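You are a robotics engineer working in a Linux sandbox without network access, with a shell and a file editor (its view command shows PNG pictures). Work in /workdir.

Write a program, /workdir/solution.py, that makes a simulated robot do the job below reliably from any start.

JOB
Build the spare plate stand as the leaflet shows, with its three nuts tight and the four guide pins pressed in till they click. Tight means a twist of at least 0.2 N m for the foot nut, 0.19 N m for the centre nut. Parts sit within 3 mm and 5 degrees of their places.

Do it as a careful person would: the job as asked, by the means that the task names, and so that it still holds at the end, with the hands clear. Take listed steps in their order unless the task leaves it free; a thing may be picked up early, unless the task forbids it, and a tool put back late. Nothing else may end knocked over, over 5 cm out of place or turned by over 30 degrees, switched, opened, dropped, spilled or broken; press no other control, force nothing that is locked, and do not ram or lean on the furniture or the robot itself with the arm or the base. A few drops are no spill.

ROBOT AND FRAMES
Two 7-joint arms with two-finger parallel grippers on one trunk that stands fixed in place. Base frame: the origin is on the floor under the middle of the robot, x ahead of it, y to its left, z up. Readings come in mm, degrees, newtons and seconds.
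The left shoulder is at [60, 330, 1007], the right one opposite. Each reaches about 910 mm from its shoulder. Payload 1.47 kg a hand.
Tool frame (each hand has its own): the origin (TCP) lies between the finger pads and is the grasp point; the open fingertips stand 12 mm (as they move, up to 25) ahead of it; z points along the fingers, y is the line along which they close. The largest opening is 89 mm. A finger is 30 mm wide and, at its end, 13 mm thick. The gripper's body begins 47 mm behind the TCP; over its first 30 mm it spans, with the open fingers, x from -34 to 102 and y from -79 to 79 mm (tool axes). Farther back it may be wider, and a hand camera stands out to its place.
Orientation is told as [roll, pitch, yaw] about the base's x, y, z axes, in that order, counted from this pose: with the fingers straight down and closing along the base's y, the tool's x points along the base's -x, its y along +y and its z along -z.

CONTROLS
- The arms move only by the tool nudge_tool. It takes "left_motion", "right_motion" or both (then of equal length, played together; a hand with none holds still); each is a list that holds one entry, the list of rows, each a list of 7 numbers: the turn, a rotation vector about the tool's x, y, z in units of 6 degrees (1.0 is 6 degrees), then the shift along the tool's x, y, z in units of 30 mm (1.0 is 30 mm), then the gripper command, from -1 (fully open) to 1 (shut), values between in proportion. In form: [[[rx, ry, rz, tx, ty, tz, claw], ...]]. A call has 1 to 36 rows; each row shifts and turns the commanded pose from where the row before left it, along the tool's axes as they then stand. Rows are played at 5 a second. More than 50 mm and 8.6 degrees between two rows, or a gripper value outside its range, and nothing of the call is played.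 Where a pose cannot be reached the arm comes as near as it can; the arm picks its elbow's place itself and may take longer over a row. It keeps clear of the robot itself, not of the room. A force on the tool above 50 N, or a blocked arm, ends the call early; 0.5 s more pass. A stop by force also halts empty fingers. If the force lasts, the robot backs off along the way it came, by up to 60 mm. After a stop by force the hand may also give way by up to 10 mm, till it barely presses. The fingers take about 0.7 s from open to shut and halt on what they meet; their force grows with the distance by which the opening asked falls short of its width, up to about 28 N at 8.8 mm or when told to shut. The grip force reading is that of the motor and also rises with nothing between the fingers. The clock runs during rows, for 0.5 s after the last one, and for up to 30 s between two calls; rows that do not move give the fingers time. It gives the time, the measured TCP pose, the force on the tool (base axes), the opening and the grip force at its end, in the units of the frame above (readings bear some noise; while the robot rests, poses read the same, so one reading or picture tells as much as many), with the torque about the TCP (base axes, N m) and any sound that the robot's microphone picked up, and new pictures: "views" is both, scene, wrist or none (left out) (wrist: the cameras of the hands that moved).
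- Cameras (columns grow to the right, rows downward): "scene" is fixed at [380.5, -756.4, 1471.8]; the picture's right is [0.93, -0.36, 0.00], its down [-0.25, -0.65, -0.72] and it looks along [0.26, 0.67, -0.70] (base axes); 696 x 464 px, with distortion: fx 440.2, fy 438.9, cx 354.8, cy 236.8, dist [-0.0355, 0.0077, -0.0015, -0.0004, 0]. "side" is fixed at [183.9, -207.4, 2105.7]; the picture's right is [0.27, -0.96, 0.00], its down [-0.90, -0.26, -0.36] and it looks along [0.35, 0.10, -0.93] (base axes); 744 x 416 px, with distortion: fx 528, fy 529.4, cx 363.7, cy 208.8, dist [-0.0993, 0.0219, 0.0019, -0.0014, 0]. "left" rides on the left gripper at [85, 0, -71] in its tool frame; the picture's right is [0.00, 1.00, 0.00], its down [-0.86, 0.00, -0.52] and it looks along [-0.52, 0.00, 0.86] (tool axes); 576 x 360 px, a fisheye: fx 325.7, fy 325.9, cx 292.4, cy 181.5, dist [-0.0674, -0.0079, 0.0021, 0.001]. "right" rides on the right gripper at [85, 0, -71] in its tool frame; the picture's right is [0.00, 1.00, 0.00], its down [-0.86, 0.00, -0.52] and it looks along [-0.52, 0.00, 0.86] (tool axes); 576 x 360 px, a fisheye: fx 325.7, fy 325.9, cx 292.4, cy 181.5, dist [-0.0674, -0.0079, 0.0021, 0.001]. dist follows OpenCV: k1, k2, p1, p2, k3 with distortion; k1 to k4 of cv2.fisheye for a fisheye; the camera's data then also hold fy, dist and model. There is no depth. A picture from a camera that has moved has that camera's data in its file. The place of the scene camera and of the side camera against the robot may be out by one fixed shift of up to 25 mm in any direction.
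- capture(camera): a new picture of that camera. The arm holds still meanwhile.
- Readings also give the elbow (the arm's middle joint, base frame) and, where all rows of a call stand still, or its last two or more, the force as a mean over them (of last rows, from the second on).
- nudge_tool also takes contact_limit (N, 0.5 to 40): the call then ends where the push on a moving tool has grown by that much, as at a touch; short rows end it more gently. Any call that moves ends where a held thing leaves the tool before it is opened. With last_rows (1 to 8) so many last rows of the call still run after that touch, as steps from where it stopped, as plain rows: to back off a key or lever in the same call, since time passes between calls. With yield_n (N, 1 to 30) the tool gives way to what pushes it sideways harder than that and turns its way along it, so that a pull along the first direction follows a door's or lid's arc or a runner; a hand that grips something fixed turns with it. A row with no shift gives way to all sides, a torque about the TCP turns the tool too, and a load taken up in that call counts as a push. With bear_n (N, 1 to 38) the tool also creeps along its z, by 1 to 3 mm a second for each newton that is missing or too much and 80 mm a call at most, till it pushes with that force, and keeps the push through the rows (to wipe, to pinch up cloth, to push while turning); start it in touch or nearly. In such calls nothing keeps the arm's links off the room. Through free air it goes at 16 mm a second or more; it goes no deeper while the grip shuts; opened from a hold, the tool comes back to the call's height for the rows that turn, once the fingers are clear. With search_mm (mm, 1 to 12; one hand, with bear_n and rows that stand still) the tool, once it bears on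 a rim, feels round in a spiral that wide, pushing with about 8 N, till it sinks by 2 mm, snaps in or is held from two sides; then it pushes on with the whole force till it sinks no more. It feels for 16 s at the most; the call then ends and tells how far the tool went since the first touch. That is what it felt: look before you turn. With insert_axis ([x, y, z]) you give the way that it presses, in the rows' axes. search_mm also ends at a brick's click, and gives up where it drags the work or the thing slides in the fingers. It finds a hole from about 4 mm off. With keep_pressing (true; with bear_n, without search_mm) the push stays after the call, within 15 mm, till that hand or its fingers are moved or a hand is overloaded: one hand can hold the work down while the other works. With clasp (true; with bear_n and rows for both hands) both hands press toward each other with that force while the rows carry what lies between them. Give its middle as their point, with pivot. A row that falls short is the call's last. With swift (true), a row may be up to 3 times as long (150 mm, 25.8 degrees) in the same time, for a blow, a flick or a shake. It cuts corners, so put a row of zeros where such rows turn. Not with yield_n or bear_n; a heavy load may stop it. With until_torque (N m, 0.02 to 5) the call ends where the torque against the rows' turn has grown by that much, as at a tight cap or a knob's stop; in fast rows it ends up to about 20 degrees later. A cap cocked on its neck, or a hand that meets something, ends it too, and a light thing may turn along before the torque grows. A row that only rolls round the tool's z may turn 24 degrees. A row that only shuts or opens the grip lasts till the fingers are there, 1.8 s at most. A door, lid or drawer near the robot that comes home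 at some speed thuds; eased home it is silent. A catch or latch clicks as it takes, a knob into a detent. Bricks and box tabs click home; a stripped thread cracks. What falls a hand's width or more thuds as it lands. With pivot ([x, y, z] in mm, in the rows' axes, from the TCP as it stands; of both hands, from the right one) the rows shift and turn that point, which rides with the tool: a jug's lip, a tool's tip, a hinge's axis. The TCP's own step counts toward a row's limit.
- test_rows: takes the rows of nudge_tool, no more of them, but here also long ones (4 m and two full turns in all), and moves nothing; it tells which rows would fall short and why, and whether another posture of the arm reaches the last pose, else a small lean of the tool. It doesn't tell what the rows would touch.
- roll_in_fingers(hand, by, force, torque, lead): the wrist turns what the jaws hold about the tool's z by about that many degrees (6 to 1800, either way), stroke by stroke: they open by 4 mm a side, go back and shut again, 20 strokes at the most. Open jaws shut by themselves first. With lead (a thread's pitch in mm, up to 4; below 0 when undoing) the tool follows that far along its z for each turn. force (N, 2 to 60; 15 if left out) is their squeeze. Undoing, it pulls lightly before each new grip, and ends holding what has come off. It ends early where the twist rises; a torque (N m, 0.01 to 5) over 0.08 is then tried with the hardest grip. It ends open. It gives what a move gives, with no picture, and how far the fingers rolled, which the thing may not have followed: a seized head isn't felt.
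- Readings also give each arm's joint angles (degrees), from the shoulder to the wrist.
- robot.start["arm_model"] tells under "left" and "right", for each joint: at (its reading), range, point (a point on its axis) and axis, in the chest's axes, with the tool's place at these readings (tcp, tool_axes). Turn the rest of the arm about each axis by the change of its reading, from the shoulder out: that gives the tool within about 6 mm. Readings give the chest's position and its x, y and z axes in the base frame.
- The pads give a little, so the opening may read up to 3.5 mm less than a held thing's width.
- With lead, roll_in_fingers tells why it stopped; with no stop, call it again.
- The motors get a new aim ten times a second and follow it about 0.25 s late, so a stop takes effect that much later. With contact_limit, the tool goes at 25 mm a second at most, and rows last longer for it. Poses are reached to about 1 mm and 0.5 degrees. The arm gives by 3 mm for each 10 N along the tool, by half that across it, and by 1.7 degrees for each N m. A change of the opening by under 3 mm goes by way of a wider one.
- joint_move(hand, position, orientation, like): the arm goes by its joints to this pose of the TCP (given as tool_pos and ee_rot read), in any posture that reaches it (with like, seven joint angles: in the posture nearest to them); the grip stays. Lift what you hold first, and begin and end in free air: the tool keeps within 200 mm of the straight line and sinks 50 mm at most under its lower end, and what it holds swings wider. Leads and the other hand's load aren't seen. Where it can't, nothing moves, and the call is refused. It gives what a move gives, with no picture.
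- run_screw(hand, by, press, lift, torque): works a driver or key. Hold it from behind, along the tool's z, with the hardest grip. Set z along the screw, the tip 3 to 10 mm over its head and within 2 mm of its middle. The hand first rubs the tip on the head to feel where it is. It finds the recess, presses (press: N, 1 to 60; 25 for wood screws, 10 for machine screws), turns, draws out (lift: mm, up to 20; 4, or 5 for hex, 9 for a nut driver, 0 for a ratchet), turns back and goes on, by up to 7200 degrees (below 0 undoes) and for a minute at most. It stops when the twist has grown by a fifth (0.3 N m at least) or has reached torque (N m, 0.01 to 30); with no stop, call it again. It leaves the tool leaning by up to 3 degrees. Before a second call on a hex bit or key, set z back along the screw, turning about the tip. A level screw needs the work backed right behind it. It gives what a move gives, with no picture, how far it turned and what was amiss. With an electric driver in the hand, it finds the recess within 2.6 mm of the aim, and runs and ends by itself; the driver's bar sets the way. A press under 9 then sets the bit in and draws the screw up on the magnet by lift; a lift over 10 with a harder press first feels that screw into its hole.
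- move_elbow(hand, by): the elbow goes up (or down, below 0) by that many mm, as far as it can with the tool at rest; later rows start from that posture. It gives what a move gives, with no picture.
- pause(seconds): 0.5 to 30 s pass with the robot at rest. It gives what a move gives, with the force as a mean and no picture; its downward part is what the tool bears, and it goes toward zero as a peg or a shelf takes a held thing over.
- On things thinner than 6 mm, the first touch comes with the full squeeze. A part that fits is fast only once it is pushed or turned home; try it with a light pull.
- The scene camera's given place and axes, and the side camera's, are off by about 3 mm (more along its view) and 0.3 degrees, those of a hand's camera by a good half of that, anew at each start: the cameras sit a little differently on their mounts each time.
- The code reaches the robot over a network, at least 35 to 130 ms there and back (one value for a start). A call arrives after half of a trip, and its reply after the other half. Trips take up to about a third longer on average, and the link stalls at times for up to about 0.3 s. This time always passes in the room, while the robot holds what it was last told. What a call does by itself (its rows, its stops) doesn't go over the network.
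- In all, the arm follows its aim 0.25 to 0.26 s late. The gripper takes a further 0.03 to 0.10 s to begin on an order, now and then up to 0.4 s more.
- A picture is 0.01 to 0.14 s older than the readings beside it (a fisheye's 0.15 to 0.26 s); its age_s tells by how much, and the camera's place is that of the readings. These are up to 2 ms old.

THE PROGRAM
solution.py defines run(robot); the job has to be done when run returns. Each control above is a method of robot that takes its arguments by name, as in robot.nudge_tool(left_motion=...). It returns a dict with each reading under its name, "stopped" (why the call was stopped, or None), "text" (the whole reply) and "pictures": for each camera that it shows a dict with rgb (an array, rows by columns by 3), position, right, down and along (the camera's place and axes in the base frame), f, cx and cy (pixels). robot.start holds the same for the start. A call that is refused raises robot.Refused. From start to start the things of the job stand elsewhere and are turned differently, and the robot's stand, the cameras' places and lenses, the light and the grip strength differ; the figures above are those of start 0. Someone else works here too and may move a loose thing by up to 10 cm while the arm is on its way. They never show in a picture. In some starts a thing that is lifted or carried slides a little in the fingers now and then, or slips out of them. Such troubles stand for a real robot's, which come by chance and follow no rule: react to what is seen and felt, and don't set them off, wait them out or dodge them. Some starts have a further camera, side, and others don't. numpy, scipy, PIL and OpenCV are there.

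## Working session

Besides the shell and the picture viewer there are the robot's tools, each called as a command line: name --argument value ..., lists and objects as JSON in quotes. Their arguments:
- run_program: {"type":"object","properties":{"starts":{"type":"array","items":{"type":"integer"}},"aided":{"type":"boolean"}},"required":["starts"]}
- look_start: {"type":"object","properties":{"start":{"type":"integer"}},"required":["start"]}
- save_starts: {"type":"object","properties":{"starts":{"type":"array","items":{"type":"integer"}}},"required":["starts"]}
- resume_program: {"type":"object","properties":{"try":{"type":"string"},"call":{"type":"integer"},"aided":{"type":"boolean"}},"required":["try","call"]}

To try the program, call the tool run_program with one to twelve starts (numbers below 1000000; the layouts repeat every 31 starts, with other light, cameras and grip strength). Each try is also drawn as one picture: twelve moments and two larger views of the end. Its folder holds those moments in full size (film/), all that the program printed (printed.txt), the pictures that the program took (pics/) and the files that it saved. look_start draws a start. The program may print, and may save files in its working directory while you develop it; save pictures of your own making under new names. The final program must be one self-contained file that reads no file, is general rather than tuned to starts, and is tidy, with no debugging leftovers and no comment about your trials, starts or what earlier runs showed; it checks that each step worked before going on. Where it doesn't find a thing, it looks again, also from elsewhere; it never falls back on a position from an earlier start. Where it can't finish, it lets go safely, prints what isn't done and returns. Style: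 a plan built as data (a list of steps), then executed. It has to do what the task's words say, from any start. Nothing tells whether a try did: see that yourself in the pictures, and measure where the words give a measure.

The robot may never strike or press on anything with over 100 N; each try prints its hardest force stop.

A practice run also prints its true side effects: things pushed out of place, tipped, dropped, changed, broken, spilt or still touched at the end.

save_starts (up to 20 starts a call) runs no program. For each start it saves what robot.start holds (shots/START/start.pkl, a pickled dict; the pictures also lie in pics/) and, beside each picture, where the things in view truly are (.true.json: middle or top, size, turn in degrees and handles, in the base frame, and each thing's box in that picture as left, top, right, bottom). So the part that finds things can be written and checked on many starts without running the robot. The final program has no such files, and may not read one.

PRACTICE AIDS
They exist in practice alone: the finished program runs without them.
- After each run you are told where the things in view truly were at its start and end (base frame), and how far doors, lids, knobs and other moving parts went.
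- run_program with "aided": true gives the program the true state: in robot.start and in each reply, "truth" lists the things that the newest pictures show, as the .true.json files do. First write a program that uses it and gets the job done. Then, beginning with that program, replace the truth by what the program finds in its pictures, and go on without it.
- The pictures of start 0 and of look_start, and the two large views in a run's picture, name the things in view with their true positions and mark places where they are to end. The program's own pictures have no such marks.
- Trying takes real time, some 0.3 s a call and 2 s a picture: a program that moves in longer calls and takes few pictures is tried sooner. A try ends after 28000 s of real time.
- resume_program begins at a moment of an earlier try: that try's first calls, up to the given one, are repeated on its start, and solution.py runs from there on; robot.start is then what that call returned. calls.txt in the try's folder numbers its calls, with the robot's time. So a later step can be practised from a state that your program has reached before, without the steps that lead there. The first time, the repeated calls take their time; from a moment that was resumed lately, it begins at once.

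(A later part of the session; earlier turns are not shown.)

```bash
cd /workdir && cat dev/src/c_vision.py dev/src/e_bench.py
```

```text
# ---------------------------------------------------------------- pictures

# Log colour against the table's: red over green, blue over green, brightness.
PALETTE = (("table", 0.0, 0.0, -0.1), ("table", 0.02, 0.0, -0.7), ("metal", 0.23, 0.06, 0.1), ("dark", 0.2, 0.13, -0.65),
           ("blue", -0.2, 0.5, -0.3), ("red", 1.2, -0.1, -0.9), ("orange", 0.62, -0.8, 0.0), ("wood", 0.47, -0.25, 0.0))
UNKNOWN = len(PALETTE)


class View:
    """One picture of a hand camera, with the solids of the hand that may stand in its way."""

    def __init__(self, picture, fingers, mount, offset=0.0):
        axes = np.array([picture["right"], picture["down"], picture["along"]], float).T
        self.given = frame(np.add(picture["position"], offset))
        self.given[:3, :3] = Rotation.from_matrix(axes).as_matrix()
        self.focal, self.middle = np.array([picture["f"], picture["fy"]]), np.array([picture["cx"], picture["cy"]])
        self.lens = np.append(np.array(picture["dist"])[::-1], 1)
        self.fingers, self.mount = fingers, mount
        self.image = np.sqrt(np.asarray(picture["rgb"], np.float32) + 4)
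        self.size = np.array(self.image.shape[1::-1])
        self.labels = self.classify(picture["rgb"])
        self.labels[~self.holds(np.indices(self.size).T, 0)] = UNKNOWN
        self.blank(self.labels, fingers)

    @property
    def pose(self):
        return self.given @ self.mount

    @staticmethod
    def classify(rgb):
        red, green, blue = cv2.split(np.log(cv2.GaussianBlur(np.asarray(rgb, np.float32), (0, 0), 0.7) + 4))
        colour = np.stack([red - green, blue - green, green], -1)
        table = (np.abs(colour[..., 0] + 0.22) < 0.11) & (np.abs(colour[..., 1] + 0.14) < 0.12) & (green > 4)
        colour -= np.median(colour[table], axis=0) if table.sum() > 500 else (-0.2, -0.14, 4.9)
        return np.argmin([norm((colour - entry[1:]) * (1, 1, 0.25), axis=-1) for entry in PALETTE], axis=0).astype(np.uint8)

    def project(self, points):
        pose = self.pose
        seen = (points - pose[:3, 3]) @ pose[:3, :3]
        radius = np.hypot(seen[..., 0], seen[..., 1]) + 1e-9
        angle = np.minimum(np.arctan2(radius, seen[..., 2]), 1.4)
        return seen[..., :2] * (angle * np.polyval(self.lens, angle ** 2) / radius)[..., None] * self.focal + self.middle

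    def holds(self, pixels, border=4):
        return ((pixels > border) & (pixels < self.size - 1 - border)).all(axis=-1) & (norm(pixels - self.middle, axis=-1) < 310)

    def blank(self, labels, solids):
        """Marks the pixels that these solids cover as unknown."""
        covered = np.zeros_like(labels)
        for solid in solids:
            cv2.fillConvexPoly(covered, cv2.convexHull(np.round(self.project(solid.rims(15)[:, 0])).astype(np.int32)), 1)
        labels[cv2.dilate(covered, np.ones((5, 5), np.uint8)) > 0] = UNKNOWN

    def sample(self, pixels):
        return cv2.remap(self.image, pixels.astype(np.float32), None, cv2.INTER_CUBIC, borderMode=cv2.BORDER_REPLICATE)

    def find_edges(self, pixels, normals, reach):
        """For each pixel, the offset along its normal to the nearest clear edge, and that edge's contrast."""
        offsets = np.arange(-reach - 1.5, reach + 1.6, 0.5)
        line = pixels[:, None] + offsets[:, None] * normals[:, None]
        sideways = normals[:, None, ::-1] * (1, -1)
        profile = sum(self.sample(line + side * sideways) for side in (-1, 0, 1)) / 3
        slope = norm(profile[:, 4:] - profile[:, :-4], axis=2)
        before, here, after = slope[:, :-2], slope[:, 1:-1], slope[:, 2:]
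        peaks = np.where((here >= before) & (here > after), here, 0)
        best = np.argmax(np.minimum(peaks, 2.5) * np.exp(-(offsets[3:-3] / reach) ** 2), axis=1)
        before, here, after, contrast = (a[np.arange(len(best)), best] for a in (before, here, after, peaks))
        return offsets[3:-3][best] + np.clip(0.25 * (after - before) / (2 * here - before - after + 1e-6), -0.5, 0.5), contrast


def outline(kind, pose, view, others):
    """The points of a thing's edges that a view shows, and their directions, in the thing's frame."""
    eye = apply(inv(pose), view.pose[:3, 3])
    places, one, two = kind.edges.transpose(1, 0, 2)
    rows = [(places, np.cross(one, two), one + two)]
    for solid in kind.solids:
        centre, (radius, _, half) = solid.poses[0, :3, 3], solid.halves[0]
        distance = norm((eye - centre)[:2])
        if solid.rounds[0] and distance > 2 * radius:
            for side in (1, -1):
                out = frame(yaw=heading(eye - centre) + side * math.degrees(math.acos(radius / distance)))[:3, 0]
                line = centre + radius * out + np.arange(1 - half, half, 2)[:, None] * (0, 0, 1)
                rows.append((line, np.tile((0, 0, 1), (len(line), 1)), np.tile(out, (len(line), 1))))
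    places, directions, outward = (np.concatenate(column) for column in zip(*rows))
    keep = view.holds(view.project(apply(pose, places))) & (kind.faint.distance(places) > 0)
    keep &= ~(kind.solids.at(pose) + others + view.fingers).hides(view.pose[:3, 3], apply(pose, places + (0.3 + kind.bevel) * outward))
    return places[keep], directions[keep]


def align(kind, views, others, place, freedom, reaches):
    """Finds the amounts for which the thing's edges, set out by place(amounts), meet those in the views.

    Returns the amounts and the share of the expected edge points that the views confirm.
    """
    freedom = np.array(freedom, float)
    amounts, support = np.zeros(len(freedom)), 0.0
    for reach in reaches:
        pose, sightings = place(amounts), []
        for view in views:
            points, directions = outline(kind, pose, view, others)
            if len(points):
                pixels = view.project(apply(pose, points))
                normals = (view.project(apply(pose, points + directions)) - pixels)[:, ::-1] * (1, -1)
                normals /= norm(normals, axis=1, keepdims=True) + 1e-9
                offsets, contrast = view.find_edges(pixels, normals, reach)
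                sightings.append((view, points, normals, (pixels * normals).sum(axis=1) + offsets, contrast))
        if sum(len(s[1]) for s in sightings) < 12:
            return amounts, 0.0
        contrast = np.concatenate([s[4] for s in sightings])

        def errors(trial):
            pose = place(trial)
            return np.concatenate([(view.project(apply(pose, points)) * normals).sum(axis=1) - edge
                                   for view, points, normals, edge, _ in sightings])

        error = errors(amounts)
        slopes = np.array([(errors(amounts + step) - error) * 100 for step in np.diag(freedom) / 100]).T
        change = np.zeros(len(freedom))
        for _ in range(6):
            weight = np.clip(contrast - 0.2, 0, 1) / (1 + ((error + slopes @ change) / (0.3 * reach)) ** 2)
            change = -np.linalg.solve(slopes.T @ (weight[:, None] * slopes) + 4 * np.eye(len(freedom)),
                                      slopes.T @ (weight * error) + 4 * amounts / (freedom + 1e-9))
        amounts = amounts + change * freedom
        support = np.mean((np.abs(error + slopes @ change) < 1.2) & (contrast > 0.35))
    return amounts, support


def refine(kind, pose, views, others, freedom, reaches=(8, 5, 3, 2, 2), pivot=None):
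    """Fits a thing's pose to the views. Freedom is how far it may shift and turn in the pivot's frame."""
    pivot = frame(pose[:3, 3], heading(pose[:3, 0])) if pivot is None else pivot
    inside = inv(pivot) @ pose

    def place(amounts):
        return pivot @ twist(amounts) @ inside

    amounts, support = align(kind, views, others, place, freedom, reaches)
    return place(amounts), support


def calibrate(pose, views, others):
    """Finds how a camera really sits on its hand from its views of the base. Returns that and the base's pose."""
    def place(amounts):
        for view in views:
            view.mount = twist(amounts[3:])
        return pose @ frame((amounts[0], amounts[1], 0), amounts[2])

    amounts, support = align(BASE, views, others, place, (10, 10, 3, 2, 2, 2, 0.2, 0.2, 0.2), (6, 4, 3, 2, 2))
    return twist(amounts[3:]), place(amounts), support


class Chart:
    """What the views show over a region of the table, on level planes, with known things left out."""
    CELL = 2.0

    def __init__(self, views, xs, ys):
        self.views, self.labels = views, [view.labels.copy() for view in views]
        xs, ys = (low + self.CELL * np.arange(4 * int((high - low) / self.CELL / 4)) for low, high in (xs, ys))
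        self.grid = np.stack(np.meshgrid(xs, ys, [0.0]), -1)[:, :, 0]
        self.pixels = {}

    def leave_out(self, solids):
        for view, labels in zip(self.views, self.labels):
            view.blank(labels, solids)

    def level(self, height):
        """The label that each view gives to each cell of a plane."""
        if height not in self.pixels:
            sparse = cv2.resize(self.grid, None, fx=0.25, fy=0.25) + (0, 0, TABLE + height)
            self.pixels[height] = [cv2.resize(view.project(sparse).astype(np.float32), None, fx=4, fy=4) for view in self.views]
        return np.array([cv2.remap(labels, pixels, None, cv2.INTER_NEAREST, borderValue=UNKNOWN)
                         for labels, pixels in zip(self.labels, self.pixels[height])])

    def share(self, height, colours):
        """For each cell, the share of the views with one of the colours there, and whether any view shows it."""
        labels = self.level(height)
        known = (labels != UNKNOWN).sum(axis=0)
        wanted = np.array([entry[0] in colours for entry in PALETTE] + [False])[labels].sum(axis=0)
        return (wanted / np.maximum(known, 1)).astype(np.float32), known > 0

    def candidates(self, kind, posture, count=4):
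        """The poses at which a thing lying in this posture best matches the colours, best first."""
        skin, solids, holes = apply(posture, kind.skin), kind.solids.at(posture), kind.holes.at(posture)
        half = int(norm(skin[:, :2], axis=1).max() / self.CELL) + 7
        cells = np.stack(np.meshgrid(*2 * [np.arange(-half, half + 1) * self.CELL], [0.0]), -1).reshape(-1, 3)
        tops = np.zeros(len(cells))
        for height in np.arange(2, skin[:, 2].max() + 1, 2):
            tops[solids.distance(cells + (0, 0, height - 1)) < 0] = height
        filled = (holes.distance(cells + np.outer(tops - 1, (0, 0, 1))) > 0).reshape(2 * half + 1, -1)
        tops, layers = tops.reshape(filled.shape), []
        for height in np.unique(tops[tops > 0]):
            face, above = np.uint8(tops == height), np.uint8(tops >= height)
            if face.sum() > 0.12 * (tops > 0).sum():
                own, known = self.share(height, kind.colours)
                table = np.minimum(2 * self.share(height, ("table",))[0], 1)
                ring = cv2.dilate(face, np.ones((9, 9))) > cv2.dilate(above, np.ones((3, 3)))
                layers += [(face * filled, np.where(known, own, 0.45), 1.0), (ring, np.where(known, table, 0.5), 0.7)]
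        level = abs(posture[2, 2]) > 0.9
        yaws = [0.0] if kind.is_round and level else np.arange(0, 180 if level else 360, min(12, 200 / half))
        best, best_yaw = np.zeros(self.grid.shape[:2], np.float32), np.zeros(self.grid.shape[:2])
        for yaw in yaws:
            turn, score = cv2.getRotationMatrix2D((half, half), -float(yaw), 1), 0
            for mask, values, weight in layers:
                mask = cv2.warpAffine(mask.astype(np.float32), turn, mask.shape)
                score = score + weight * cv2.filter2D(values, -1, mask / mask.sum(), borderType=cv2.BORDER_CONSTANT)
            score = score / sum(layer[2] for layer in layers)
            best_yaw[score > best], best = yaw, np.maximum(best, score)
        found = []
        for _ in range(count):
            cell = np.unravel_index(best.argmax(), best.shape)
            found.append((best[cell], frame(self.grid[cell] + (0, 0, TABLE), best_yaw[cell]) @ posture))
            best[norm(self.grid - self.grid[cell], axis=-1) < max(0.6 * half * self.CELL, 14)] = 0
        return found


# ---------------------------------------------------------------- what is where

class Bench:
    """The model of the table and of all things on it."""

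    def __init__(self):
        self.things = []
        self.room = block((200, 1500), (-1500, 1500), (TABLE - 100, TABLE))
        self.xs, self.ys = (200.0, 1150.0), (-850.0, 850.0)

    def all(self, kind, loose=None):
        return [thing for thing in self.things if thing.kind is kind and loose in (None, thing.loose)]

    def missing(self, kinds):
        return [kind for kind in kinds if len(self.all(kind)) < kind.count]

    def solids(self, *but):
        return union(thing.solids for thing in self.things if thing not in but)

    def obstacles(self, *but):
        """The room and all things but those named, the loose ones with a margin round them."""
        return self.room + union(thing.solids.grown(2.0 * (thing.loose and thing.kind is not REST))
                                 for thing in self.things if thing not in but)

    def measure_room(self, views):
        """Finds the table's edges, the wall behind it and the leaflet's sloping board."""
        chart = Chart(views, self.xs, self.ys)
        table = cv2.morphologyEx(np.uint8(chart.share(0, ("table",))[0] > 0.3), cv2.MORPH_OPEN, np.ones((3, 3)))
        _, regions, stats, _ = cv2.connectedComponentsWithStats(table)
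        cells = chart.grid[regions == 1 + stats[1:, cv2.CC_STAT_AREA].argmax()]
        self.xs, self.ys = (tuple(np.percentile(cells[:, axis], (0.2, 99.8))) for axis in (0, 1))
        self.room += block((self.xs[1], self.xs[1] + 200), (-1500, 1500), (0, 2000))
        self.discover(views, [LEAFLET], threshold=1.1)
        for leaflet in self.all(LEAFLET):
            facing = leaflet.pose @ frame(yaw=0 if leaflet.pose[0, 1] > 0 else 180)
            self.things.append(Thing(LEAFLET_BOARD, facing, loose=False))

    def discover(self, views, kinds, around=None, threshold=1.42):
        """Looks in the views for the missing things of these kinds, all over the table or near a point."""
        xs, ys = (self.xs[0] - 30, self.xs[1] + 30), (self.ys[0] - 30, self.ys[1] + 30)
        if around is not None:
            xs, ys = ((max(low, at - 240), min(high, at + 240)) for (low, high), at in zip((xs, ys), around))
        chart = Chart(views, xs, ys)
        chart.leave_out(self.solids())
        for kind in kinds:
            while self.missing([kind]):
                best, best_score = None, threshold
                for match, pose in chart.candidates(kind, frame((0, 0, 8 if kind is CARRIER else 0)), 3):
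                    if match + 1 > best_score < 1.7 and match > 0.6:
                        pose, support = self.fit(Thing(kind, pose), views, 8)
                        if match + support > best_score:
                            best, best_score = pose, match + support
                if best is None:
                    break
                self.things.append(Thing(kind, best, loose=kind not in (BASE, LEAFLET)))
                chart.leave_out(kind.solids.at(best))

    def fit(self, thing, views, slack):
        """The pose of a thing on the table that best meets the views, and how well they confirm it."""
        lean = slack / 2 if thing.kind is CARRIER else 0
        freedom = (slack, slack, lean, lean, lean, 0 if thing.kind.is_round else slack)
        distance = min(norm(view.pose[:3, 3] - thing.place) for view in views)
        first = np.clip(slack * 325 / distance, 4, 14)
        return refine(thing.kind, thing.pose, views, self.solids(thing), freedom, (first, first * 0.6, 3, 2, 2))

    def is_gone(self, thing, view):
        """Whether a view shows bare table where the thing's upper faces should be."""
        points = apply(thing.pose, thing.kind.skin)
        solids = thing.solids
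        points = points[(solids.distance(points + (0, 0, 1)) > 0.7) & (solids.distance(points - (0, 0, 1)) <= 0.01)]
        pixels = view.project(points)
        seen = view.holds(pixels, 8) & ~(self.solids() + view.fingers).hides(view.pose[:3, 3], points + (0, 0, 0.5))
        if seen.sum() < max(4, 0.3 * len(points)):
            return False
        columns, rows = np.round(pixels[seen]).astype(int).T
        names = np.array([entry[0] for entry in PALETTE] + [""])[view.labels[rows, columns]]
        return np.mean(names == "table") > 0.55

    def review(self, view):
        """Forgets the loose things that the view shows to have left their places, and looks for them nearby."""
        gone = [thing for thing in self.things
                if thing.loose and norm(thing.place - view.pose[:3, 3]) < 520 and self.is_gone(thing, view)]
        self.things = [thing for thing in self.things if thing not in gone]
        for thing in gone:
            self.discover([view], [thing.kind], thing.place, threshold=1.5)
        return gone
```

```bash
cd /workdir && cat dev/src/f_planner.py dev/debug.py dev/mk.py dev/vv.py
```

```text
# ---------------------------------------------------------------- planning

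HOVER = 60.0
LEANS = (0, *(sign * lean for lean in (10, 18, 25, 32, 39, 46, 55, 65) for sign in (1, -1)))


@dataclass(eq=False)
class Grip:
    """A way to hold a part: the tool's pose in the part's frame, and the fingers' gap while holding and when open."""
    pose: np.ndarray
    width: float
    opening: float
    cost: float


def grips(width, floors, offsets=(0,), yaw=0, slack=(12, 6), cost=0.0):
    """Grips across one pair of faces, leaning about the line of closing, with the fingers' lowest corner at a floor."""
    found = []
    for (rank, floor), offset, pitch, gap in itertools.product(enumerate(floors), offsets, LEANS, slack):
        lean, side = abs(pitch), 1 if pitch < 0 else -1
        pose = tool((0, 0, 0), 0, pitch)
        corner = np.array([offset - side * 15 * (1 - lean / 45), 0, floor])
        pose[:3, 3] = corner - pose[:3, :3] @ (15 * side, 0, fingertip(width))
        found.append(Grip(frame(yaw=yaw) @ pose, width, min(width + gap, OPEN),
                          cost + (lean / 25) ** 2 + abs(offset) / 40 + 0.6 * rank + 0.5 * (gap < 10)))
    return found


GRIPS = {
    COLUMN: grips(42, (85, 100)) + grips(80, (104,), yaw=90, slack=(9,), cost=3),
    SLIDE: grips(43, (57,), (0, -15, 15)) + grips(81, (57,), yaw=90, slack=(8,), cost=4),
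    CARRIER: grips(48, (2.0, 4.0)),
    RAIL: grips(18, (2.5,), (0, -30, 30, -42, 42)),
    FOOT_NUT: grips(28, (2.5,)),
    CENTRE_NUT: grips(26, (3.0,)),
    PIN: grips(14, (13, 19), (0, -8, 8)),
}
# Grips set askew, whose closing turns a part that lies crosswise at the end of the arm's reach.
SKEW_GRIPS = {kind: [replace(grip, width=OPEN - 2) for yaw in yaws for grip in grips(width, floors, yaw=yaw, slack=(OPEN,))]
              for kind, width, floors, yaws in ((SLIDE, 43, (48, 57), (-22, 22, -32, 32)), (RAIL, 18, (3,), (-30, 30, -45, 45)))}


@dataclass(eq=False)
class Move:
    """One carrying of a part: which hand, how it holds the part, and the part's pose at the end."""
    thing: Thing
    hand: str
    grip: Grip
    held: np.ndarray
    goal: np.ndarray
    cost: float
    purpose: str = "fit"


def symmetries(kind):
    return np.array([frame(yaw=yaw) for yaw in range(0, 360, 15 if kind.is_round else 180)])


def room_around(hand, poses, riding, solids, rise=0.0):
    """For each tool pose and each solid, the room left by the palm, the forearm and what else rides with the tool."""
    links = Posture(hand, poses).links
    forearm = solids.distances(links.reshape(-1, 3)).T.reshape(*links.shape[:2], -1).min(axis=1) - LINK_RADIUS
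    return np.minimum((PALM + riding).gaps(poses, solids, rise), forearm)


def crowding(hand, poses, grip, solids, rise):
    """How tight it is to come down to each pose, close, open and rise again: 0 with room to spare, infinite if impossible."""
    room = room_around(hand, poses, fingers(grip.opening) + fingers(grip.width + 1), solids, rise)
    return np.where(room.min(axis=1) < 0.6, np.inf, 3 * ((1 - room / 5).clip(0) ** 2).sum(axis=1))


class Options:
    """The costs of holding a part with one hand at each of a set of poses, worked out only as far as needed."""

    def __init__(self, hand, choices, poses, solids, rise):
        self.hand, self.choices, self.poses, self.rise = hand, choices, poses, rise
        self.solids = solids.near(poses[0, :3, 3], 480)
        self.tools = poses[None] @ np.array([grip.pose for grip in choices])[:, None]
        self.strain = np.maximum(*(Posture(hand, raised(self.tools, by)).strain for by in (0, rise))).reshape(len(choices), -1)

    def best(self, index, limit):
        """The cheapest pose for a grip and its cost, which is infinite if there is none under the limit."""
        costs = np.where(self.strain[index] < limit, self.strain[index], np.inf)
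        possible = np.isfinite(costs)
        if possible.any():
            costs[possible] += crowding(self.hand, self.tools[index, possible], self.choices[index], self.solids, self.rise)
        return self.poses[costs.argmin()], costs.min()


def plan_carry(bench, thing, goals, rise, limit=30.0):
    """The best way to carry a thing to one of the goals in one go, or None."""
    choices, turns, others, best = GRIPS[thing.kind], symmetries(thing.kind), bench.obstacles(thing), None
    for hand in HANDS:
        picks = Options(hand, choices, thing.pose @ turns, others + thing.solids.grown(-0.5), HOVER)
        puts = Options(hand, choices, np.concatenate([goal @ turns for goal in goals]), others, rise)
        bounds = np.array([grip.cost for grip in choices]) + picks.strain.min(axis=1) + puts.strain.min(axis=1)
        for index in np.argsort(bounds):
            grip = choices[index]
            if bounds[index] + 2 >= limit:
                break
            end, put_cost = puts.best(index, limit - grip.cost - picks.strain[index].min())
            start, pick_cost = picks.best(index, limit - grip.cost - put_cost)
            if grip.cost + pick_cost + put_cost < limit:
                limit, turn = grip.cost + pick_cost + put_cost, inv(thing.pose) @ start
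                best = Move(thing, hand, grip, turn @ grip.pose, end @ inv(turn), limit)
    return best


def free_poses(bench, thing, keep_out):
    """Groups of poses on bare table, those with most room and nearest to both arms first."""
    kind, others = thing.kind, bench.solids(thing) + keep_out
    edge = 30 + kind.radius / 2
    xs, ys = (np.arange(low + edge, high - edge, 20) for low, high in (bench.xs, bench.ys))
    spots = np.stack(np.meshgrid(xs, ys, [TABLE]), -1).reshape(-1, 3)
    room = others.distance(spots + (0, 0, 6)) - kind.radius
    costs = np.max([norm(spots - shoulder(hand), axis=1) for hand in HANDS], axis=0) - 4 * room.clip(max=40)
    for _ in range(14):
        spot = spots[costs.argmin()]
        costs[norm(spots - spot, axis=1) < 50] = np.inf
        poses = np.array([frame(spot, yaw) for yaw in range(0, 1 if kind.is_round else 180, 30)])
        poses = poses[kind.solids.gaps(poses, others).min(axis=1) > 12]
        if len(poses):
            yield list(poses)


def plan_staging(bench, thing, is_better, keep_out=Solids()):
    """A way to set a thing down elsewhere on the table, at a pose for which is_better holds, or None."""
    start = thing.pose
    for poses in free_poses(bench, thing, keep_out):
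        move = plan_carry(bench, thing, poses, HOVER)
        if move:
            thing.pose = move.goal
            good, thing.pose = is_better(), start
            if good:
                return replace(move, purpose="stage")
    return None


def plan_twist(bench, thing):
    """A skew grip that turns a thing where it lies, or None."""
    choices, best = SKEW_GRIPS.get(thing.kind), None
    swept = rod(2 * thing.kind.radius, (1, 10)).gaps(thing.pose[None], bench.solids(thing))
    for hand in HANDS if choices and swept.min() > 0 else ():
        picks = Options(hand, choices, thing.pose @ symmetries(thing.kind), bench.obstacles(thing) + thing.solids, HOVER)
        for index, grip in enumerate(choices):
            start, cost = picks.best(index, 10)
            if cost + grip.cost < (best.cost if best else np.inf):
                best = Move(thing, hand, grip, inv(thing.pose) @ start @ grip.pose, thing.pose, cost + grip.cost, "twist")
    return best


def plan_move(bench, things, goal, rise):
    """The next move that brings one of the things to the goal or nearer to it, or None."""
    best = None
    for thing in sorted(things, key=lambda thing: norm(thing.place - goal[:3, 3])):
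        best = plan_carry(bench, thing, [goal], rise, best.cost - 1 if best else 30) or best
    if best and best.cost < 11:
        return best
    for thing in things:
        limit = best.cost - 3 if best else 30
        move = plan_staging(bench, thing, lambda: plan_carry(bench, thing, [goal], rise, limit))
        if move and move.cost < limit:
            return move
    return best or next(filter(None, (plan_twist(bench, thing) for thing in things)), None)


def plan_strokes(bench, kind, seated, *but):
    """The hand, the grip and the run of yaws with which a nut is best turned down to its seat, or None."""
    best, best_score = None, -np.inf
    solids = bench.obstacles(*but).near(seated[:3, 3], 400)
    for hand, grip in itertools.product(HANDS, GRIPS[kind]):
        if grip.cost > 3 or grip.opening < grip.width + 10:
            continue
        yaws = outward(hand, seated[:3, 3]) + np.arange(140, -141, -10)
        poses = np.array([frame(seated[:3, 3], yaw) @ grip.pose for yaw in yaws])
        costs = Posture(hand, poses).strain + crowding(hand, poses, grip, solids, 25)
        for first, steps in itertools.product(range(len(yaws)), range(4, 13)):
            run = costs[first:first + steps + 1]
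            score = 4 * math.log(steps) - run.max() - grip.cost / 2
            if len(run) > steps and score > best_score:
                best, best_score = (hand, grip, yaws[first], yaws[first + steps]), score
    return best


def route(hand, start, end, riding, solids):
    """A path up, across and down that keeps the hand and what it holds well clear of everything."""
    if room_around(hand, end[None], riding, solids).min() < -2:
        raise Trouble("there is no room for the hand")
    best, least = None, -20.0
    low = max(start[2, 3], end[2, 3])
    for top in np.arange(low, max(low, 1120) + 1, 25):
        stops = [start, raised(start, top - start[2, 3]), raised(end, top - end[2, 3]), end]
        path = np.array(within_reach(hand, [start] + [pose for a, b in zip(stops, stops[1:]) if not np.allclose(a, b)
                                                      for pose in line(hand, a, b, 36)]))
        room = room_around(hand, path, riding, solids)
        away = norm(path[:, :3, 3] - path[[0, -1], None, :3, 3], axis=2)
        wanted = np.minimum(28, (room[[0, -1], None].clip(max=8) - 1 + 0.3 * away[..., None]).min(axis=0))
        spare = (room - wanted).min()
        if spare > least:
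            best, least = list(path[1:]) or [end], spare
        if spare >= 0:
            break
    if best is None:
        raise Trouble("there is no clear path")
    return best


# ======== dev only
import pickle, time, base64, zlib, traceback, sys
np.set_printoptions(precision=2, suppress=True, linewidth=200)
LOG = []
DEV = dict(calls=CALL0, job=None, t=0, truth={})
def note(*a):
    print(f"  [{DEV['calls']} {DEV['t']:.0f}]", *[np.round(x, 2) if isinstance(x, (float, np.ndarray)) else x for x in a], flush=True)
def six(P):
    return np.r_[P[:3, 3], Rotation.from_matrix(P[:3, :3]).as_euler('xyz', degrees=True)]
class Spy:
    def __init__(s, robot): s.r = robot; s.start = robot.start; s.Refused = robot.Refused
    def __getattr__(s, name):
        def call(**k):
            r = getattr(s.r, name)(**k); DEV['calls'] += 1; DEV['t'] = r.get('time', DEV['t']) or DEV['t']
            h = 'left' if 'left_motion' in k else 'right' if 'right_motion' in k else k.get('hand') or (DEV['job'].arm.hand if DEV['job'].arm else 'left')
            if name == 'capture':
                DEV['pic'] = r['pictures'][k['camera']]; DEV['truth'] = r.get('truth')
            else:
                extra = [l[:160] for l in r['text'].split('\n') if l and not l.startswith(('left_', 'right_', 'time', 'chest', 'left joints', 'right joints', 'stopped in'))]
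                opts = {a: b for a, b in k.items() if 'motion' not in a and a not in ('hand', 'like', 'position', 'orientation')}
                n = len(k[h + '_motion'][0]) if name == 'nudge_tool' else ''
                msg = f"{name[:5]} {h[0]}{n} {opts or ''} {r[h + '_tool_pos']} {r[h + '_ee_rot']} F{r[h + '_ft_force']} T{r[h + '_torque']} w{r[h + '_gripper_width']} {r[h + '_finger_force']} {(r['stopped'] or '')[:170]} {extra or ''}"
                CALLS.write(f"{DEV['calls']} {DEV['t']} {msg}\n"); CALLS.flush()
            return r
        return call
CALLS = open('trace.txt', 'w')
_print = print
def print(*a, **k):
    k.pop('flush', None); _print(*a, **k, file=CALLS); CALLS.flush()
    if not (a and str(a[0]).startswith('  [')): _print(*a, **k)
_look = Arm.look
def look(self):
    v = _look(self); j = DEV['job']
    LOG.append(dict(call=DEV['calls'], hand=self.hand, pic=DEV['pic'], pose=self.pose, width=self.width, mount=self.mount, offset=self.offset, truth=DEV['truth'], by=sys._getframe(1).f_code.co_name,
                    things=[(t.kind.name, t.pose.copy(), t.loose, t is j.load) for t in j.bench.things]))
    return v
Arm.look = look
_refine = refine
def refine(kind, pose, views, *a, **k):
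    P, s = _refine(kind, pose, views, *a, **k)
    who = sys._getframe(1).f_code.co_name; who2 = sys._getframe(2).f_code.co_name
    if who2 != 'discover' and who != 'see_load' and who2 != 'see_load':
        ref = k.get('pivot', frame(pose[:3, 3])); ref = frame(pose[:3, 3]) @ np.block([[ref[:3, :3], np.zeros((3, 1))], [np.zeros((1, 3)), np.ones((1, 1))]])
        note('fit', who2, who, kind.name, six(P), 'change', six(inv(ref) @ P @ inv(pose) @ ref), 'sup', float(s))
        if LOG: LOG[-1].setdefault('fits', []).append((kind.name, pose.copy(), P.copy(), s, who))
    return P, s
_see = Job.see_load
def see_load(self, view, guess, *a, **k):
    P, s = _see(self, view, guess, *a, **k); ref = self.arm.pose.copy(); ref[:3, 3] = guess[:3, 3]
    tr = [(t['centre'], t['yaw'], t['tilt']) for t in DEV['truth'] or [] if t['name'].split()[-1] == self.load.kind.name.split()[-1] and norm(np.array(t['centre']) - apply(P, (0, 0, self.load.kind.height / 2))) < 25]
    note('load', self.load.kind.name, six(P), 'change', six(inv(ref) @ P @ inv(guess) @ ref), 'sup', float(s), 'mid', apply(P, (0, 0, self.load.kind.height / 2)), *tr)
    LOG[-1].setdefault('fits', []).append((self.load.kind.name, guess.copy(), P.copy(), s, 'load'))
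    return P, s
Job.see_load = see_load
_plan_move = plan_move
def plan_move(*a, **k):
    t = time.process_time(); m = _plan_move(*a, **k)
    if m: note('plan', m.purpose, m.hand, m.thing.kind.name, six(m.thing.pose), 'lean', tool_angles(m.grip.pose)[1], 'cost', float(m.cost), 'goal', m.goal[:3, 3], 'cpu', time.process_time() - t)
    return m
KINDS = {k.name: k for k in globals().values() if isinstance(k, Kind)}
def seats(): return list({id(d): d for st in FULL_PLAN for d in st[2:] if isinstance(d, Seat)}.values())
def freeze(job):
    b = job.bench
    return dict(things=[(t.kind.name, t.pose, t.loose) for t in b.things], room=(b.room.poses, b.room.halves, b.room.rounds), xs=b.xs, ys=b.ys,
                seated={(s.kind.name, s.place): b.things.index(t) for s, t in job.seated.items() if t in b.things}, arm=job.arm and job.arm.hand,
                arms={h: (a.opening, a.mount, a.offset) for h, a in job.arms.items()})
def thaw(job, d):
    b = job.bench; b.things = [Thing(KINDS[n], p, l) for n, p, l in d['things']]; b.room = Solids(*d['room']); b.xs, b.ys = d['xs'], d['ys']
    job.seated = {s: b.things[d['seated'][s.kind.name, s.place]] for s in seats() if (s.kind.name, s.place) in d['seated']}
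    job.arm = job.arms.get(d['arm'])
    for h, a in job.arms.items(): a.opening, a.mount, a.offset = d['arms'][h]
FULL_PLAN = list(PLAN); STATES = {}
def wrapped(i, title, action):
    def f(job, *d):
        print(f"STEP {i} call {DEV['calls']} t {DEV['t']:.0f} real {time.time() - T0:.0f} {title}", flush=True) if VERBOSE else note(f'STEP {i} {title}')
        STATES.setdefault(i, (DEV['calls'], freeze(job))); pickle.dump(STATES, open('states.pkl', 'wb'))
        action(job, *d)
        if i == 1:
            for t in job.bench.things: note(t.kind.name, six(t.pose))
            note('mounts', *[np.r_[six(a.mount), a.offset] for a in job.arms.values()])
    return f
PLAN = [(st[0], wrapped(i, st[0], st[1]), *st[2:]) for i, st in enumerate(PLAN)][FIRST:LAST]
_init = Job.__init__
def init(self, robot):
    _init(self, robot); DEV['job'] = self
    if STATE: thaw(self, pickle.loads(zlib.decompress(base64.b64decode(STATE))))
Job.__init__ = init
_run = run
def run(robot):
    global T0
    T0 = time.time()
    try:
        (EXPERIMENT if 'EXPERIMENT' in globals() else _run)(Spy(robot))
    except Exception:
        print(traceback.format_exc()[-500:])
    print(f"END call {DEV['calls']} t {DEV['t']:.0f} real {time.time() - T0:.0f} cpu {time.process_time():.0f}")
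    try: STATES['end'] = (DEV['calls'], freeze(DEV['job'])); pickle.dump(STATES, open('states.pkl', 'wb'))
    except Exception: pass
    for e in LOG: e['pic'] = dict(e['pic'], rgb=cv2.imencode('.png', np.asarray(e['pic']['rgb'], np.uint8))[1])
    pickle.dump(LOG, open('views.pkl', 'wb'))
# usage: mk.py [final] | [from=RUN:STEP] [last=N] [exp=file] [quiet]
import sys,pickle,base64,zlib
sys.path.insert(0,'/workdir/dev')
from load import source
a=dict(x.split('=') if '=' in x else (x,1) for x in sys.argv[1:])
s=source()
if 'final' not in a:
    first,state,call=0,'',0
    if 'from' in a:
        run,step=a['from'].split(':'); step=step if step=='end' else int(step)
        call,d=pickle.load(open(f'/workdir/runs/{run}/states.pkl','rb'))[step]; first=int(a.get('first',0 if step=='end' else step))
        state=base64.b64encode(zlib.compress(pickle.dumps(d))).decode(); print('resume',run,'call',call)
    s+=f"\n\nFIRST,LAST,CALL0,STATE,VERBOSE={first},{a.get('last')},{call},'{state}',{'quiet' not in a}\n"+open('/workdir/dev/debug.py').read()
    if 'exp' in a: s+=open(a['exp']).read()
open('/workdir/solution.py','w').write(s); compile(s,'solution.py','exec')
UPTO='g'; exec(open('/workdir/dev/vt.py').read().split('def fingers')[0])
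exec('names='+open('/workdir/dev/vt.py').read().split('\nnames=')[1])
KINDS={k.name:k for k in list(globals().values()) if isinstance(k,Kind)}
def logs(run):
    L=pickle.load(open(f'/workdir/runs/{run}/views.pkl','rb'))
    return {e['call']:e for e in L}
def view_of(e):
    pic=dict(e['pic'],rgb=cv2.imdecode(e['pic']['rgb'],1))
    return View(pic,fingers(e['width']).grown(1.5).at(e['pose']),e['mount'],e.get('offset',0))
def others_of(e,kind,P):
    return union(KINDS[n].solids.at(p) for n,p,l,ld in e['things'] if not (n==kind.name and norm(p[:3,3]-P[:3,3])<12) and not ld)
def six(P): return np.r_[P[:3,3],Rotation.from_matrix(P[:3,:3]).as_euler('xyz',degrees=True)]
if __name__=='__main__' and len(sys.argv)>2:
    L=logs(sys.argv[1]); ims=[]
    for c in sys.argv[2:]:
        e=L[int(c)]; v=view_of(e)
        full=cv2.imdecode(e['pic']['rgb'],1)[...,::-1]; full=cv2.copyMakeBorder(cv2.resize(full,(420,262)),0,158,0,0,0); cv2.putText(full,c+' '+e['by'],(5,290),0,.6,(255,255,255)); ims.append(full)
        for n,p0,P,s,who in e.get('fits',[])[:3]:
            im=overlay(v,KINDS[n],P,420,others_of(e,KINDS[n],P)); cv2.putText(im,f'{c} {who} {s:.2f}',(5,18),0,.6,(0,255,255)); ims.append(im)
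    sheet(ims,4)
```

```bash
cd /workdir && sed -n '/STEP 2/,$p' runs/014_start11/trace.txt | cut -c1-260 | head -70
```

```text
STEP 2 call 46 t 75 real 136 set the column on the base
  [46 75] plan fit left column [683.69 255.62 740.     0.     0.    92.26] lean 0.0 cost 2.26 goal [480.    24.78 753.  ] cpu 0.02
47 96.3 nudge r18  [398.7, -448.8, 1080.8] [-0.2, 0.0, 179.9] F[-0.4, 0.4, 0.6] T[0.01, 0.05, -0.01] w88.6 0.1  
48 101.0 nudge l17  [686.5, 252.5, 910.1] [0.0, -0.5, 92.5] F[0.0, 0.7, -0.8] T[0.01, 0.01, 0.0] w53.9 0.0  
49 102.1 pause l {'seconds': 0.5} [686.4, 252.5, 909.9] [0.1, -0.5, 92.5] F[0.5, 0.6, 0.8] T[0.01, -0.01, 0.01] w53.9 0.1  
  [50 102] fit approach fit column [683.26 255.67 740.     0.     0.    92.36] change [-0.43  0.05  0.    0.    0.    0.1 ] sup 0.86
51 104.3 nudge l3 {'contact_limit': 8} [681.8, 257.1, 878.6] [0.1, 0.0, 92.0] F[0.5, 0.4, -0.6] T[0.0, 0.02, 0.03] w53.9 0.1  
52 105.9 nudge l2 {'contact_limit': 8} [683.3, 256.2, 852.1] [0.1, 0.0, 92.5] F[0.5, -0.8, 0.6] T[0.02, 0.0, -0.01] w53.9 0.1  
53 106.8 nudge l1  [683.8, 254.8, 848.2] [0.1, 0.0, 92.5] F[-0.6, 0.1, -0.6] T[0.01, 0.05, 0.03] w53.9 0.1  
54 108.4 nudge l1  [682.8, 255.7, 848.4] [-0.4, 0.0, 92.0] F[-0.7, 0.3, 0.6] T[0.01, 0.0, -0.01] w53.9 0.0  
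55 110.0 nudge l1  [683.2, 255.7, 848.6] [-0.4, 0.0, 92.1] F[0.7, -0.8, -0.3] T[0.01, 0.04, 0.01] w43.2 25.0  
56 111.1 pause l {'seconds': 0.5} [683.2, 255.7, 848.6] [-0.4, 0.0, 92.1] F[1.0, 0.4, 0.2] T[-0.06, 0.03, -0.02] w43.2 25.0  
  [57 111] load column [683.35 256.07 739.71  -0.13  -0.23  91.89] change [-0.36  0.6   0.15 -0.27 -0.23  0.21] sup 0.94 mid [683.2  255.79 807.71] ([683.0, 257.0, 808.0], -88.0, 0)
58 112.8 nudge l3  [682.4, 254.6, 872.9] [-0.5, 0.0, 92.0] F[-0.5, -1.1, -4.7] T[0.03, -0.01, -0.03] w43.2 25.1  
59 116.5 nudge l15  [481.6, 25.6, 905.6] [0.0, 0.6, 90.3] F[0.5, -0.9, -4.0] T[-0.03, -0.01, -0.01] w43.2 25.0  
60 117.5 pause l {'seconds': 0.5} [481.5, 26.0, 905.1] [0.1, 0.6, 90.3] F[-0.5, -1.5, -4.5] T[0.0, -0.01, 0.02] w43.2 24.4  
  [61 118] load column [480.75  25.08 796.31   0.39   0.45  90.13] change [ 0.14 -0.04 -0.09 -0.02  0.08 -0.05] sup 0.9 mid [481.22  25.62 864.3 ] ([481.0, 27.0, 865.0], -89.0, 1)
62 118.8 nudge l1  [479.3, 23.6, 891.5] [-0.4, 0.0, 89.9] F[0.0, 0.5, -5.4] T[-0.01, 0.02, 0.02] w43.2 24.6  
63 119.9 pause l {'seconds': 0.5} [479.2, 23.4, 891.8] [-0.4, 0.0, 89.8] F[0.1, 0.5, -4.3] T[0.04, 0.0, 0.04] w43.2 24.7  
  [64 120] load column [479.52  23.37 783.26  -0.04   0.11  89.76] change [ 0.25 -0.13 -0.25 -0.07  0.26 -0.13] sup 0.91 mid [479.48  23.5  851.26] ([479.0, 24.0, 851.0], -90.0, 0)
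65 121.3 nudge l1  [479.5, 25.4, 887.4] [-0.4, 0.0, 89.9] F[0.1, -0.2, -4.2] T[-0.01, -0.02, -0.02] w43.2 24.6  
66 122.1 nudge l1  [479.7, 24.4, 886.8] [-0.4, 0.0, 89.8] F[-0.2, 0.3, -5.4] T[0.0, -0.03, 0.05] w43.2 24.7  
  [66 122] error [ 0.02 -0.41 25.26]
67 123.1 nudge l1 {'contact_limit': 8} [479.8, 24.4, 875.2] [-0.4, -0.2, 89.8] F[0.3, -1.8, -5.1] T[-0.1, -0.03, -0.03] w43.2 24.5  
  [67 123] height 13.66
68 124.3 nudge l2 {'contact_limit': 10} [479.7, 24.7, 861.7] [-0.5, -0.3, 89.9] F[-0.7, 0.5, 3.0] T[0.03, -0.01, -0.03] w42.7 24.6  
  [68 124] height 0.16
69 126.2 nudge l1  [479.8, 24.7, 861.9] [-0.4, -0.3, 89.9] F[-0.7, 0.2, 0.5] T[0.01, 0.0, 0.03] w53.8 0.0  
70 127.4 nudge l3  [477.6, 25.4, 901.9] [-0.5, -0.3, 89.9] F[-0.1, -0.5, -0.2] T[-0.02, -0.01, -0.02] w53.8 0.0  
71 128.4 pause l {'seconds': 0.5} [477.5, 24.9, 901.8] [-0.4, -0.3, 89.9] F[-0.1, 0.0, 0.6] T[-0.01, 0.0, 0.0] w53.8 0.1  
  [72 128] fit carry_out set_in column [479.6   25.26 752.87  -0.     0.    89.79] change [-0.4   0.48 -0.13 -0.   -0.   -0.05] sup 0.94
STEP 3 call 72 t 128 real 186 put on a foot nut
  [72 128] plan fit left foot nut [526.46 248.16 740.     0.     0.     0.  ] lean -18.0 cost 4.57 goal [480.22 102.78 759.  ] cpu 0.45
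73 133.1 nudge l17  [534.1, 248.2, 886.4] [0.6, -18.0, 165.2] F[-0.2, -0.1, -6.5] T[-0.01, -0.04, 0.02] w42.5 9.6 stopped in row 17 (left hand): the held thing left the tool; the commanded pose is now the measured one 
put on a foot nut: the left arm was stopped in row 17 (left hand): the held thing left the tool; the commanded pose is now the measured one
74 134.1 nudge l2  [534.5, 248.6, 920.1] [0.6, -17.6, 165.1] F[0.4, -0.3, -5.5] T[0.01, -0.06, 0.01] w42.5 10.3  
STEP 3 call 74 t 134 real 191 put on a foot nut
  [74 134] plan fit left foot nut [526.46 248.16 740.     0.     0.     0.  ] lean -18.0 cost 4.57 goal [480.22 102.78 759.  ] cpu 0.49
75 135.9 nudge l4  [540.1, 242.9, 850.4] [-0.3, -15.8, 164.9] F[2.4, -2.3, 26.0] T[-0.14, -0.33, 0.01] w44.4 12.1  
76 137.0 pause l {'seconds': 0.5} [540.2, 243.1, 850.3] [-0.2, -15.8, 164.8] F[1.6, -2.0, 25.6] T[-0.16, -0.25, -0.01] w44.1 11.4  
78 141.2 nudge l13  [461.5, 154.9, 1018.4] [-0.5, 28.7, 179.8] F[-0.5, -0.7, -0.1] T[0.04, 0.01, 0.0] w89.0 0.1  
79 142.3 pause l {'seconds': 0.5} [461.6, 154.8, 1018.3] [-0.6, 28.6, 179.8] F[-0.4, 0.9, 0.2] T[0.03, 0.02, 0.01] w89.0 0.0  
81 145.0 nudge l6  [613.1, 245.5, 1037.9] [0.1, 31.2, -179.9] F[-0.2, 0.0, 0.1] T[0.0, 0.01, 0.01] w89.0 0.1  
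82 146.1 pause l {'seconds': 0.5} [612.6, 245.8, 1037.3] [0.1, 31.3, -179.8] F[-0.2, 0.4, -0.4] T[0.0, 0.01, 0.05] w89.0 0.0  
84 148.7 nudge l6  [502.1, 364.7, 1033.8] [0.2, 31.0, -179.8] F[-0.2, -0.8, 0.2] T[-0.04, 0.02, 0.0] w89.0 0.1  
85 149.8 pause l {'seconds': 0.5} [502.3, 364.4, 1033.9] [0.1, 30.9, -179.8] F[-0.6, 1.0, -0.3] T[0.03, 0.0, 0.02] w89.0 0.0  
87 153.2 nudge l11  [594.8, 45.4, 1036.5] [0.1, 30.9, -179.8] F[0.0, -0.4, 0.4] T[0.01, 0.03, 0.0] w89.0 0.1  
88 154.3 pause l {'seconds': 0.5} [594.7, 45.6, 1036.0] [0.1, 30.9, -179.8] F[-1.3, 0.1, 0.3] T[0.0, -0.02, -0.01] w89.0 0.1  
90 158.7 nudge l15  [403.0, 450.9, 1079.1] [0.0, 0.1, 179.5] F[-0.1, -0.1, 0.3] T[-0.02, -0.02, 0.02] w89.0 0.1  
91 161.9 nudge r13  [556.0, -105.0, 1037.3] [0.1, 30.9, 179.9] F[-0.9, -0.1, -0.3] T[-0.05, -0.01, 0.02] w88.6 0.3  
92 162.9 pause r {'seconds': 0.5} [556.4, -105.9, 1036.1] [0.1, 30.9, 179.9] F[0.3, -0.5, -0.1] T[-0.02, 0.0, 0.01] w88.6 0.2  
put on a foot nut: no foot nut can be reached
94 179.3 nudge r2  [554.9, -105.4, 1065.9] [0.1, 31.0, -180.0] F[0.2, 0.4, -0.4] T[-0.05, -0.01, -0.02] w88.6 0.1  
STEP 3 call 94 t 179 real 245 put on a foot nut
put on a foot nut: no foot nut can be reached
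95 194.7 nudge r2  [554.0, -105.2, 1095.5] [0.1, 31.0, -179.9] F[0.4, 0.0, -0.1] T[0.0, 0.0, 0.0] w88.6 0.1  
END call 95 t 195 real 265 cpu 63
```

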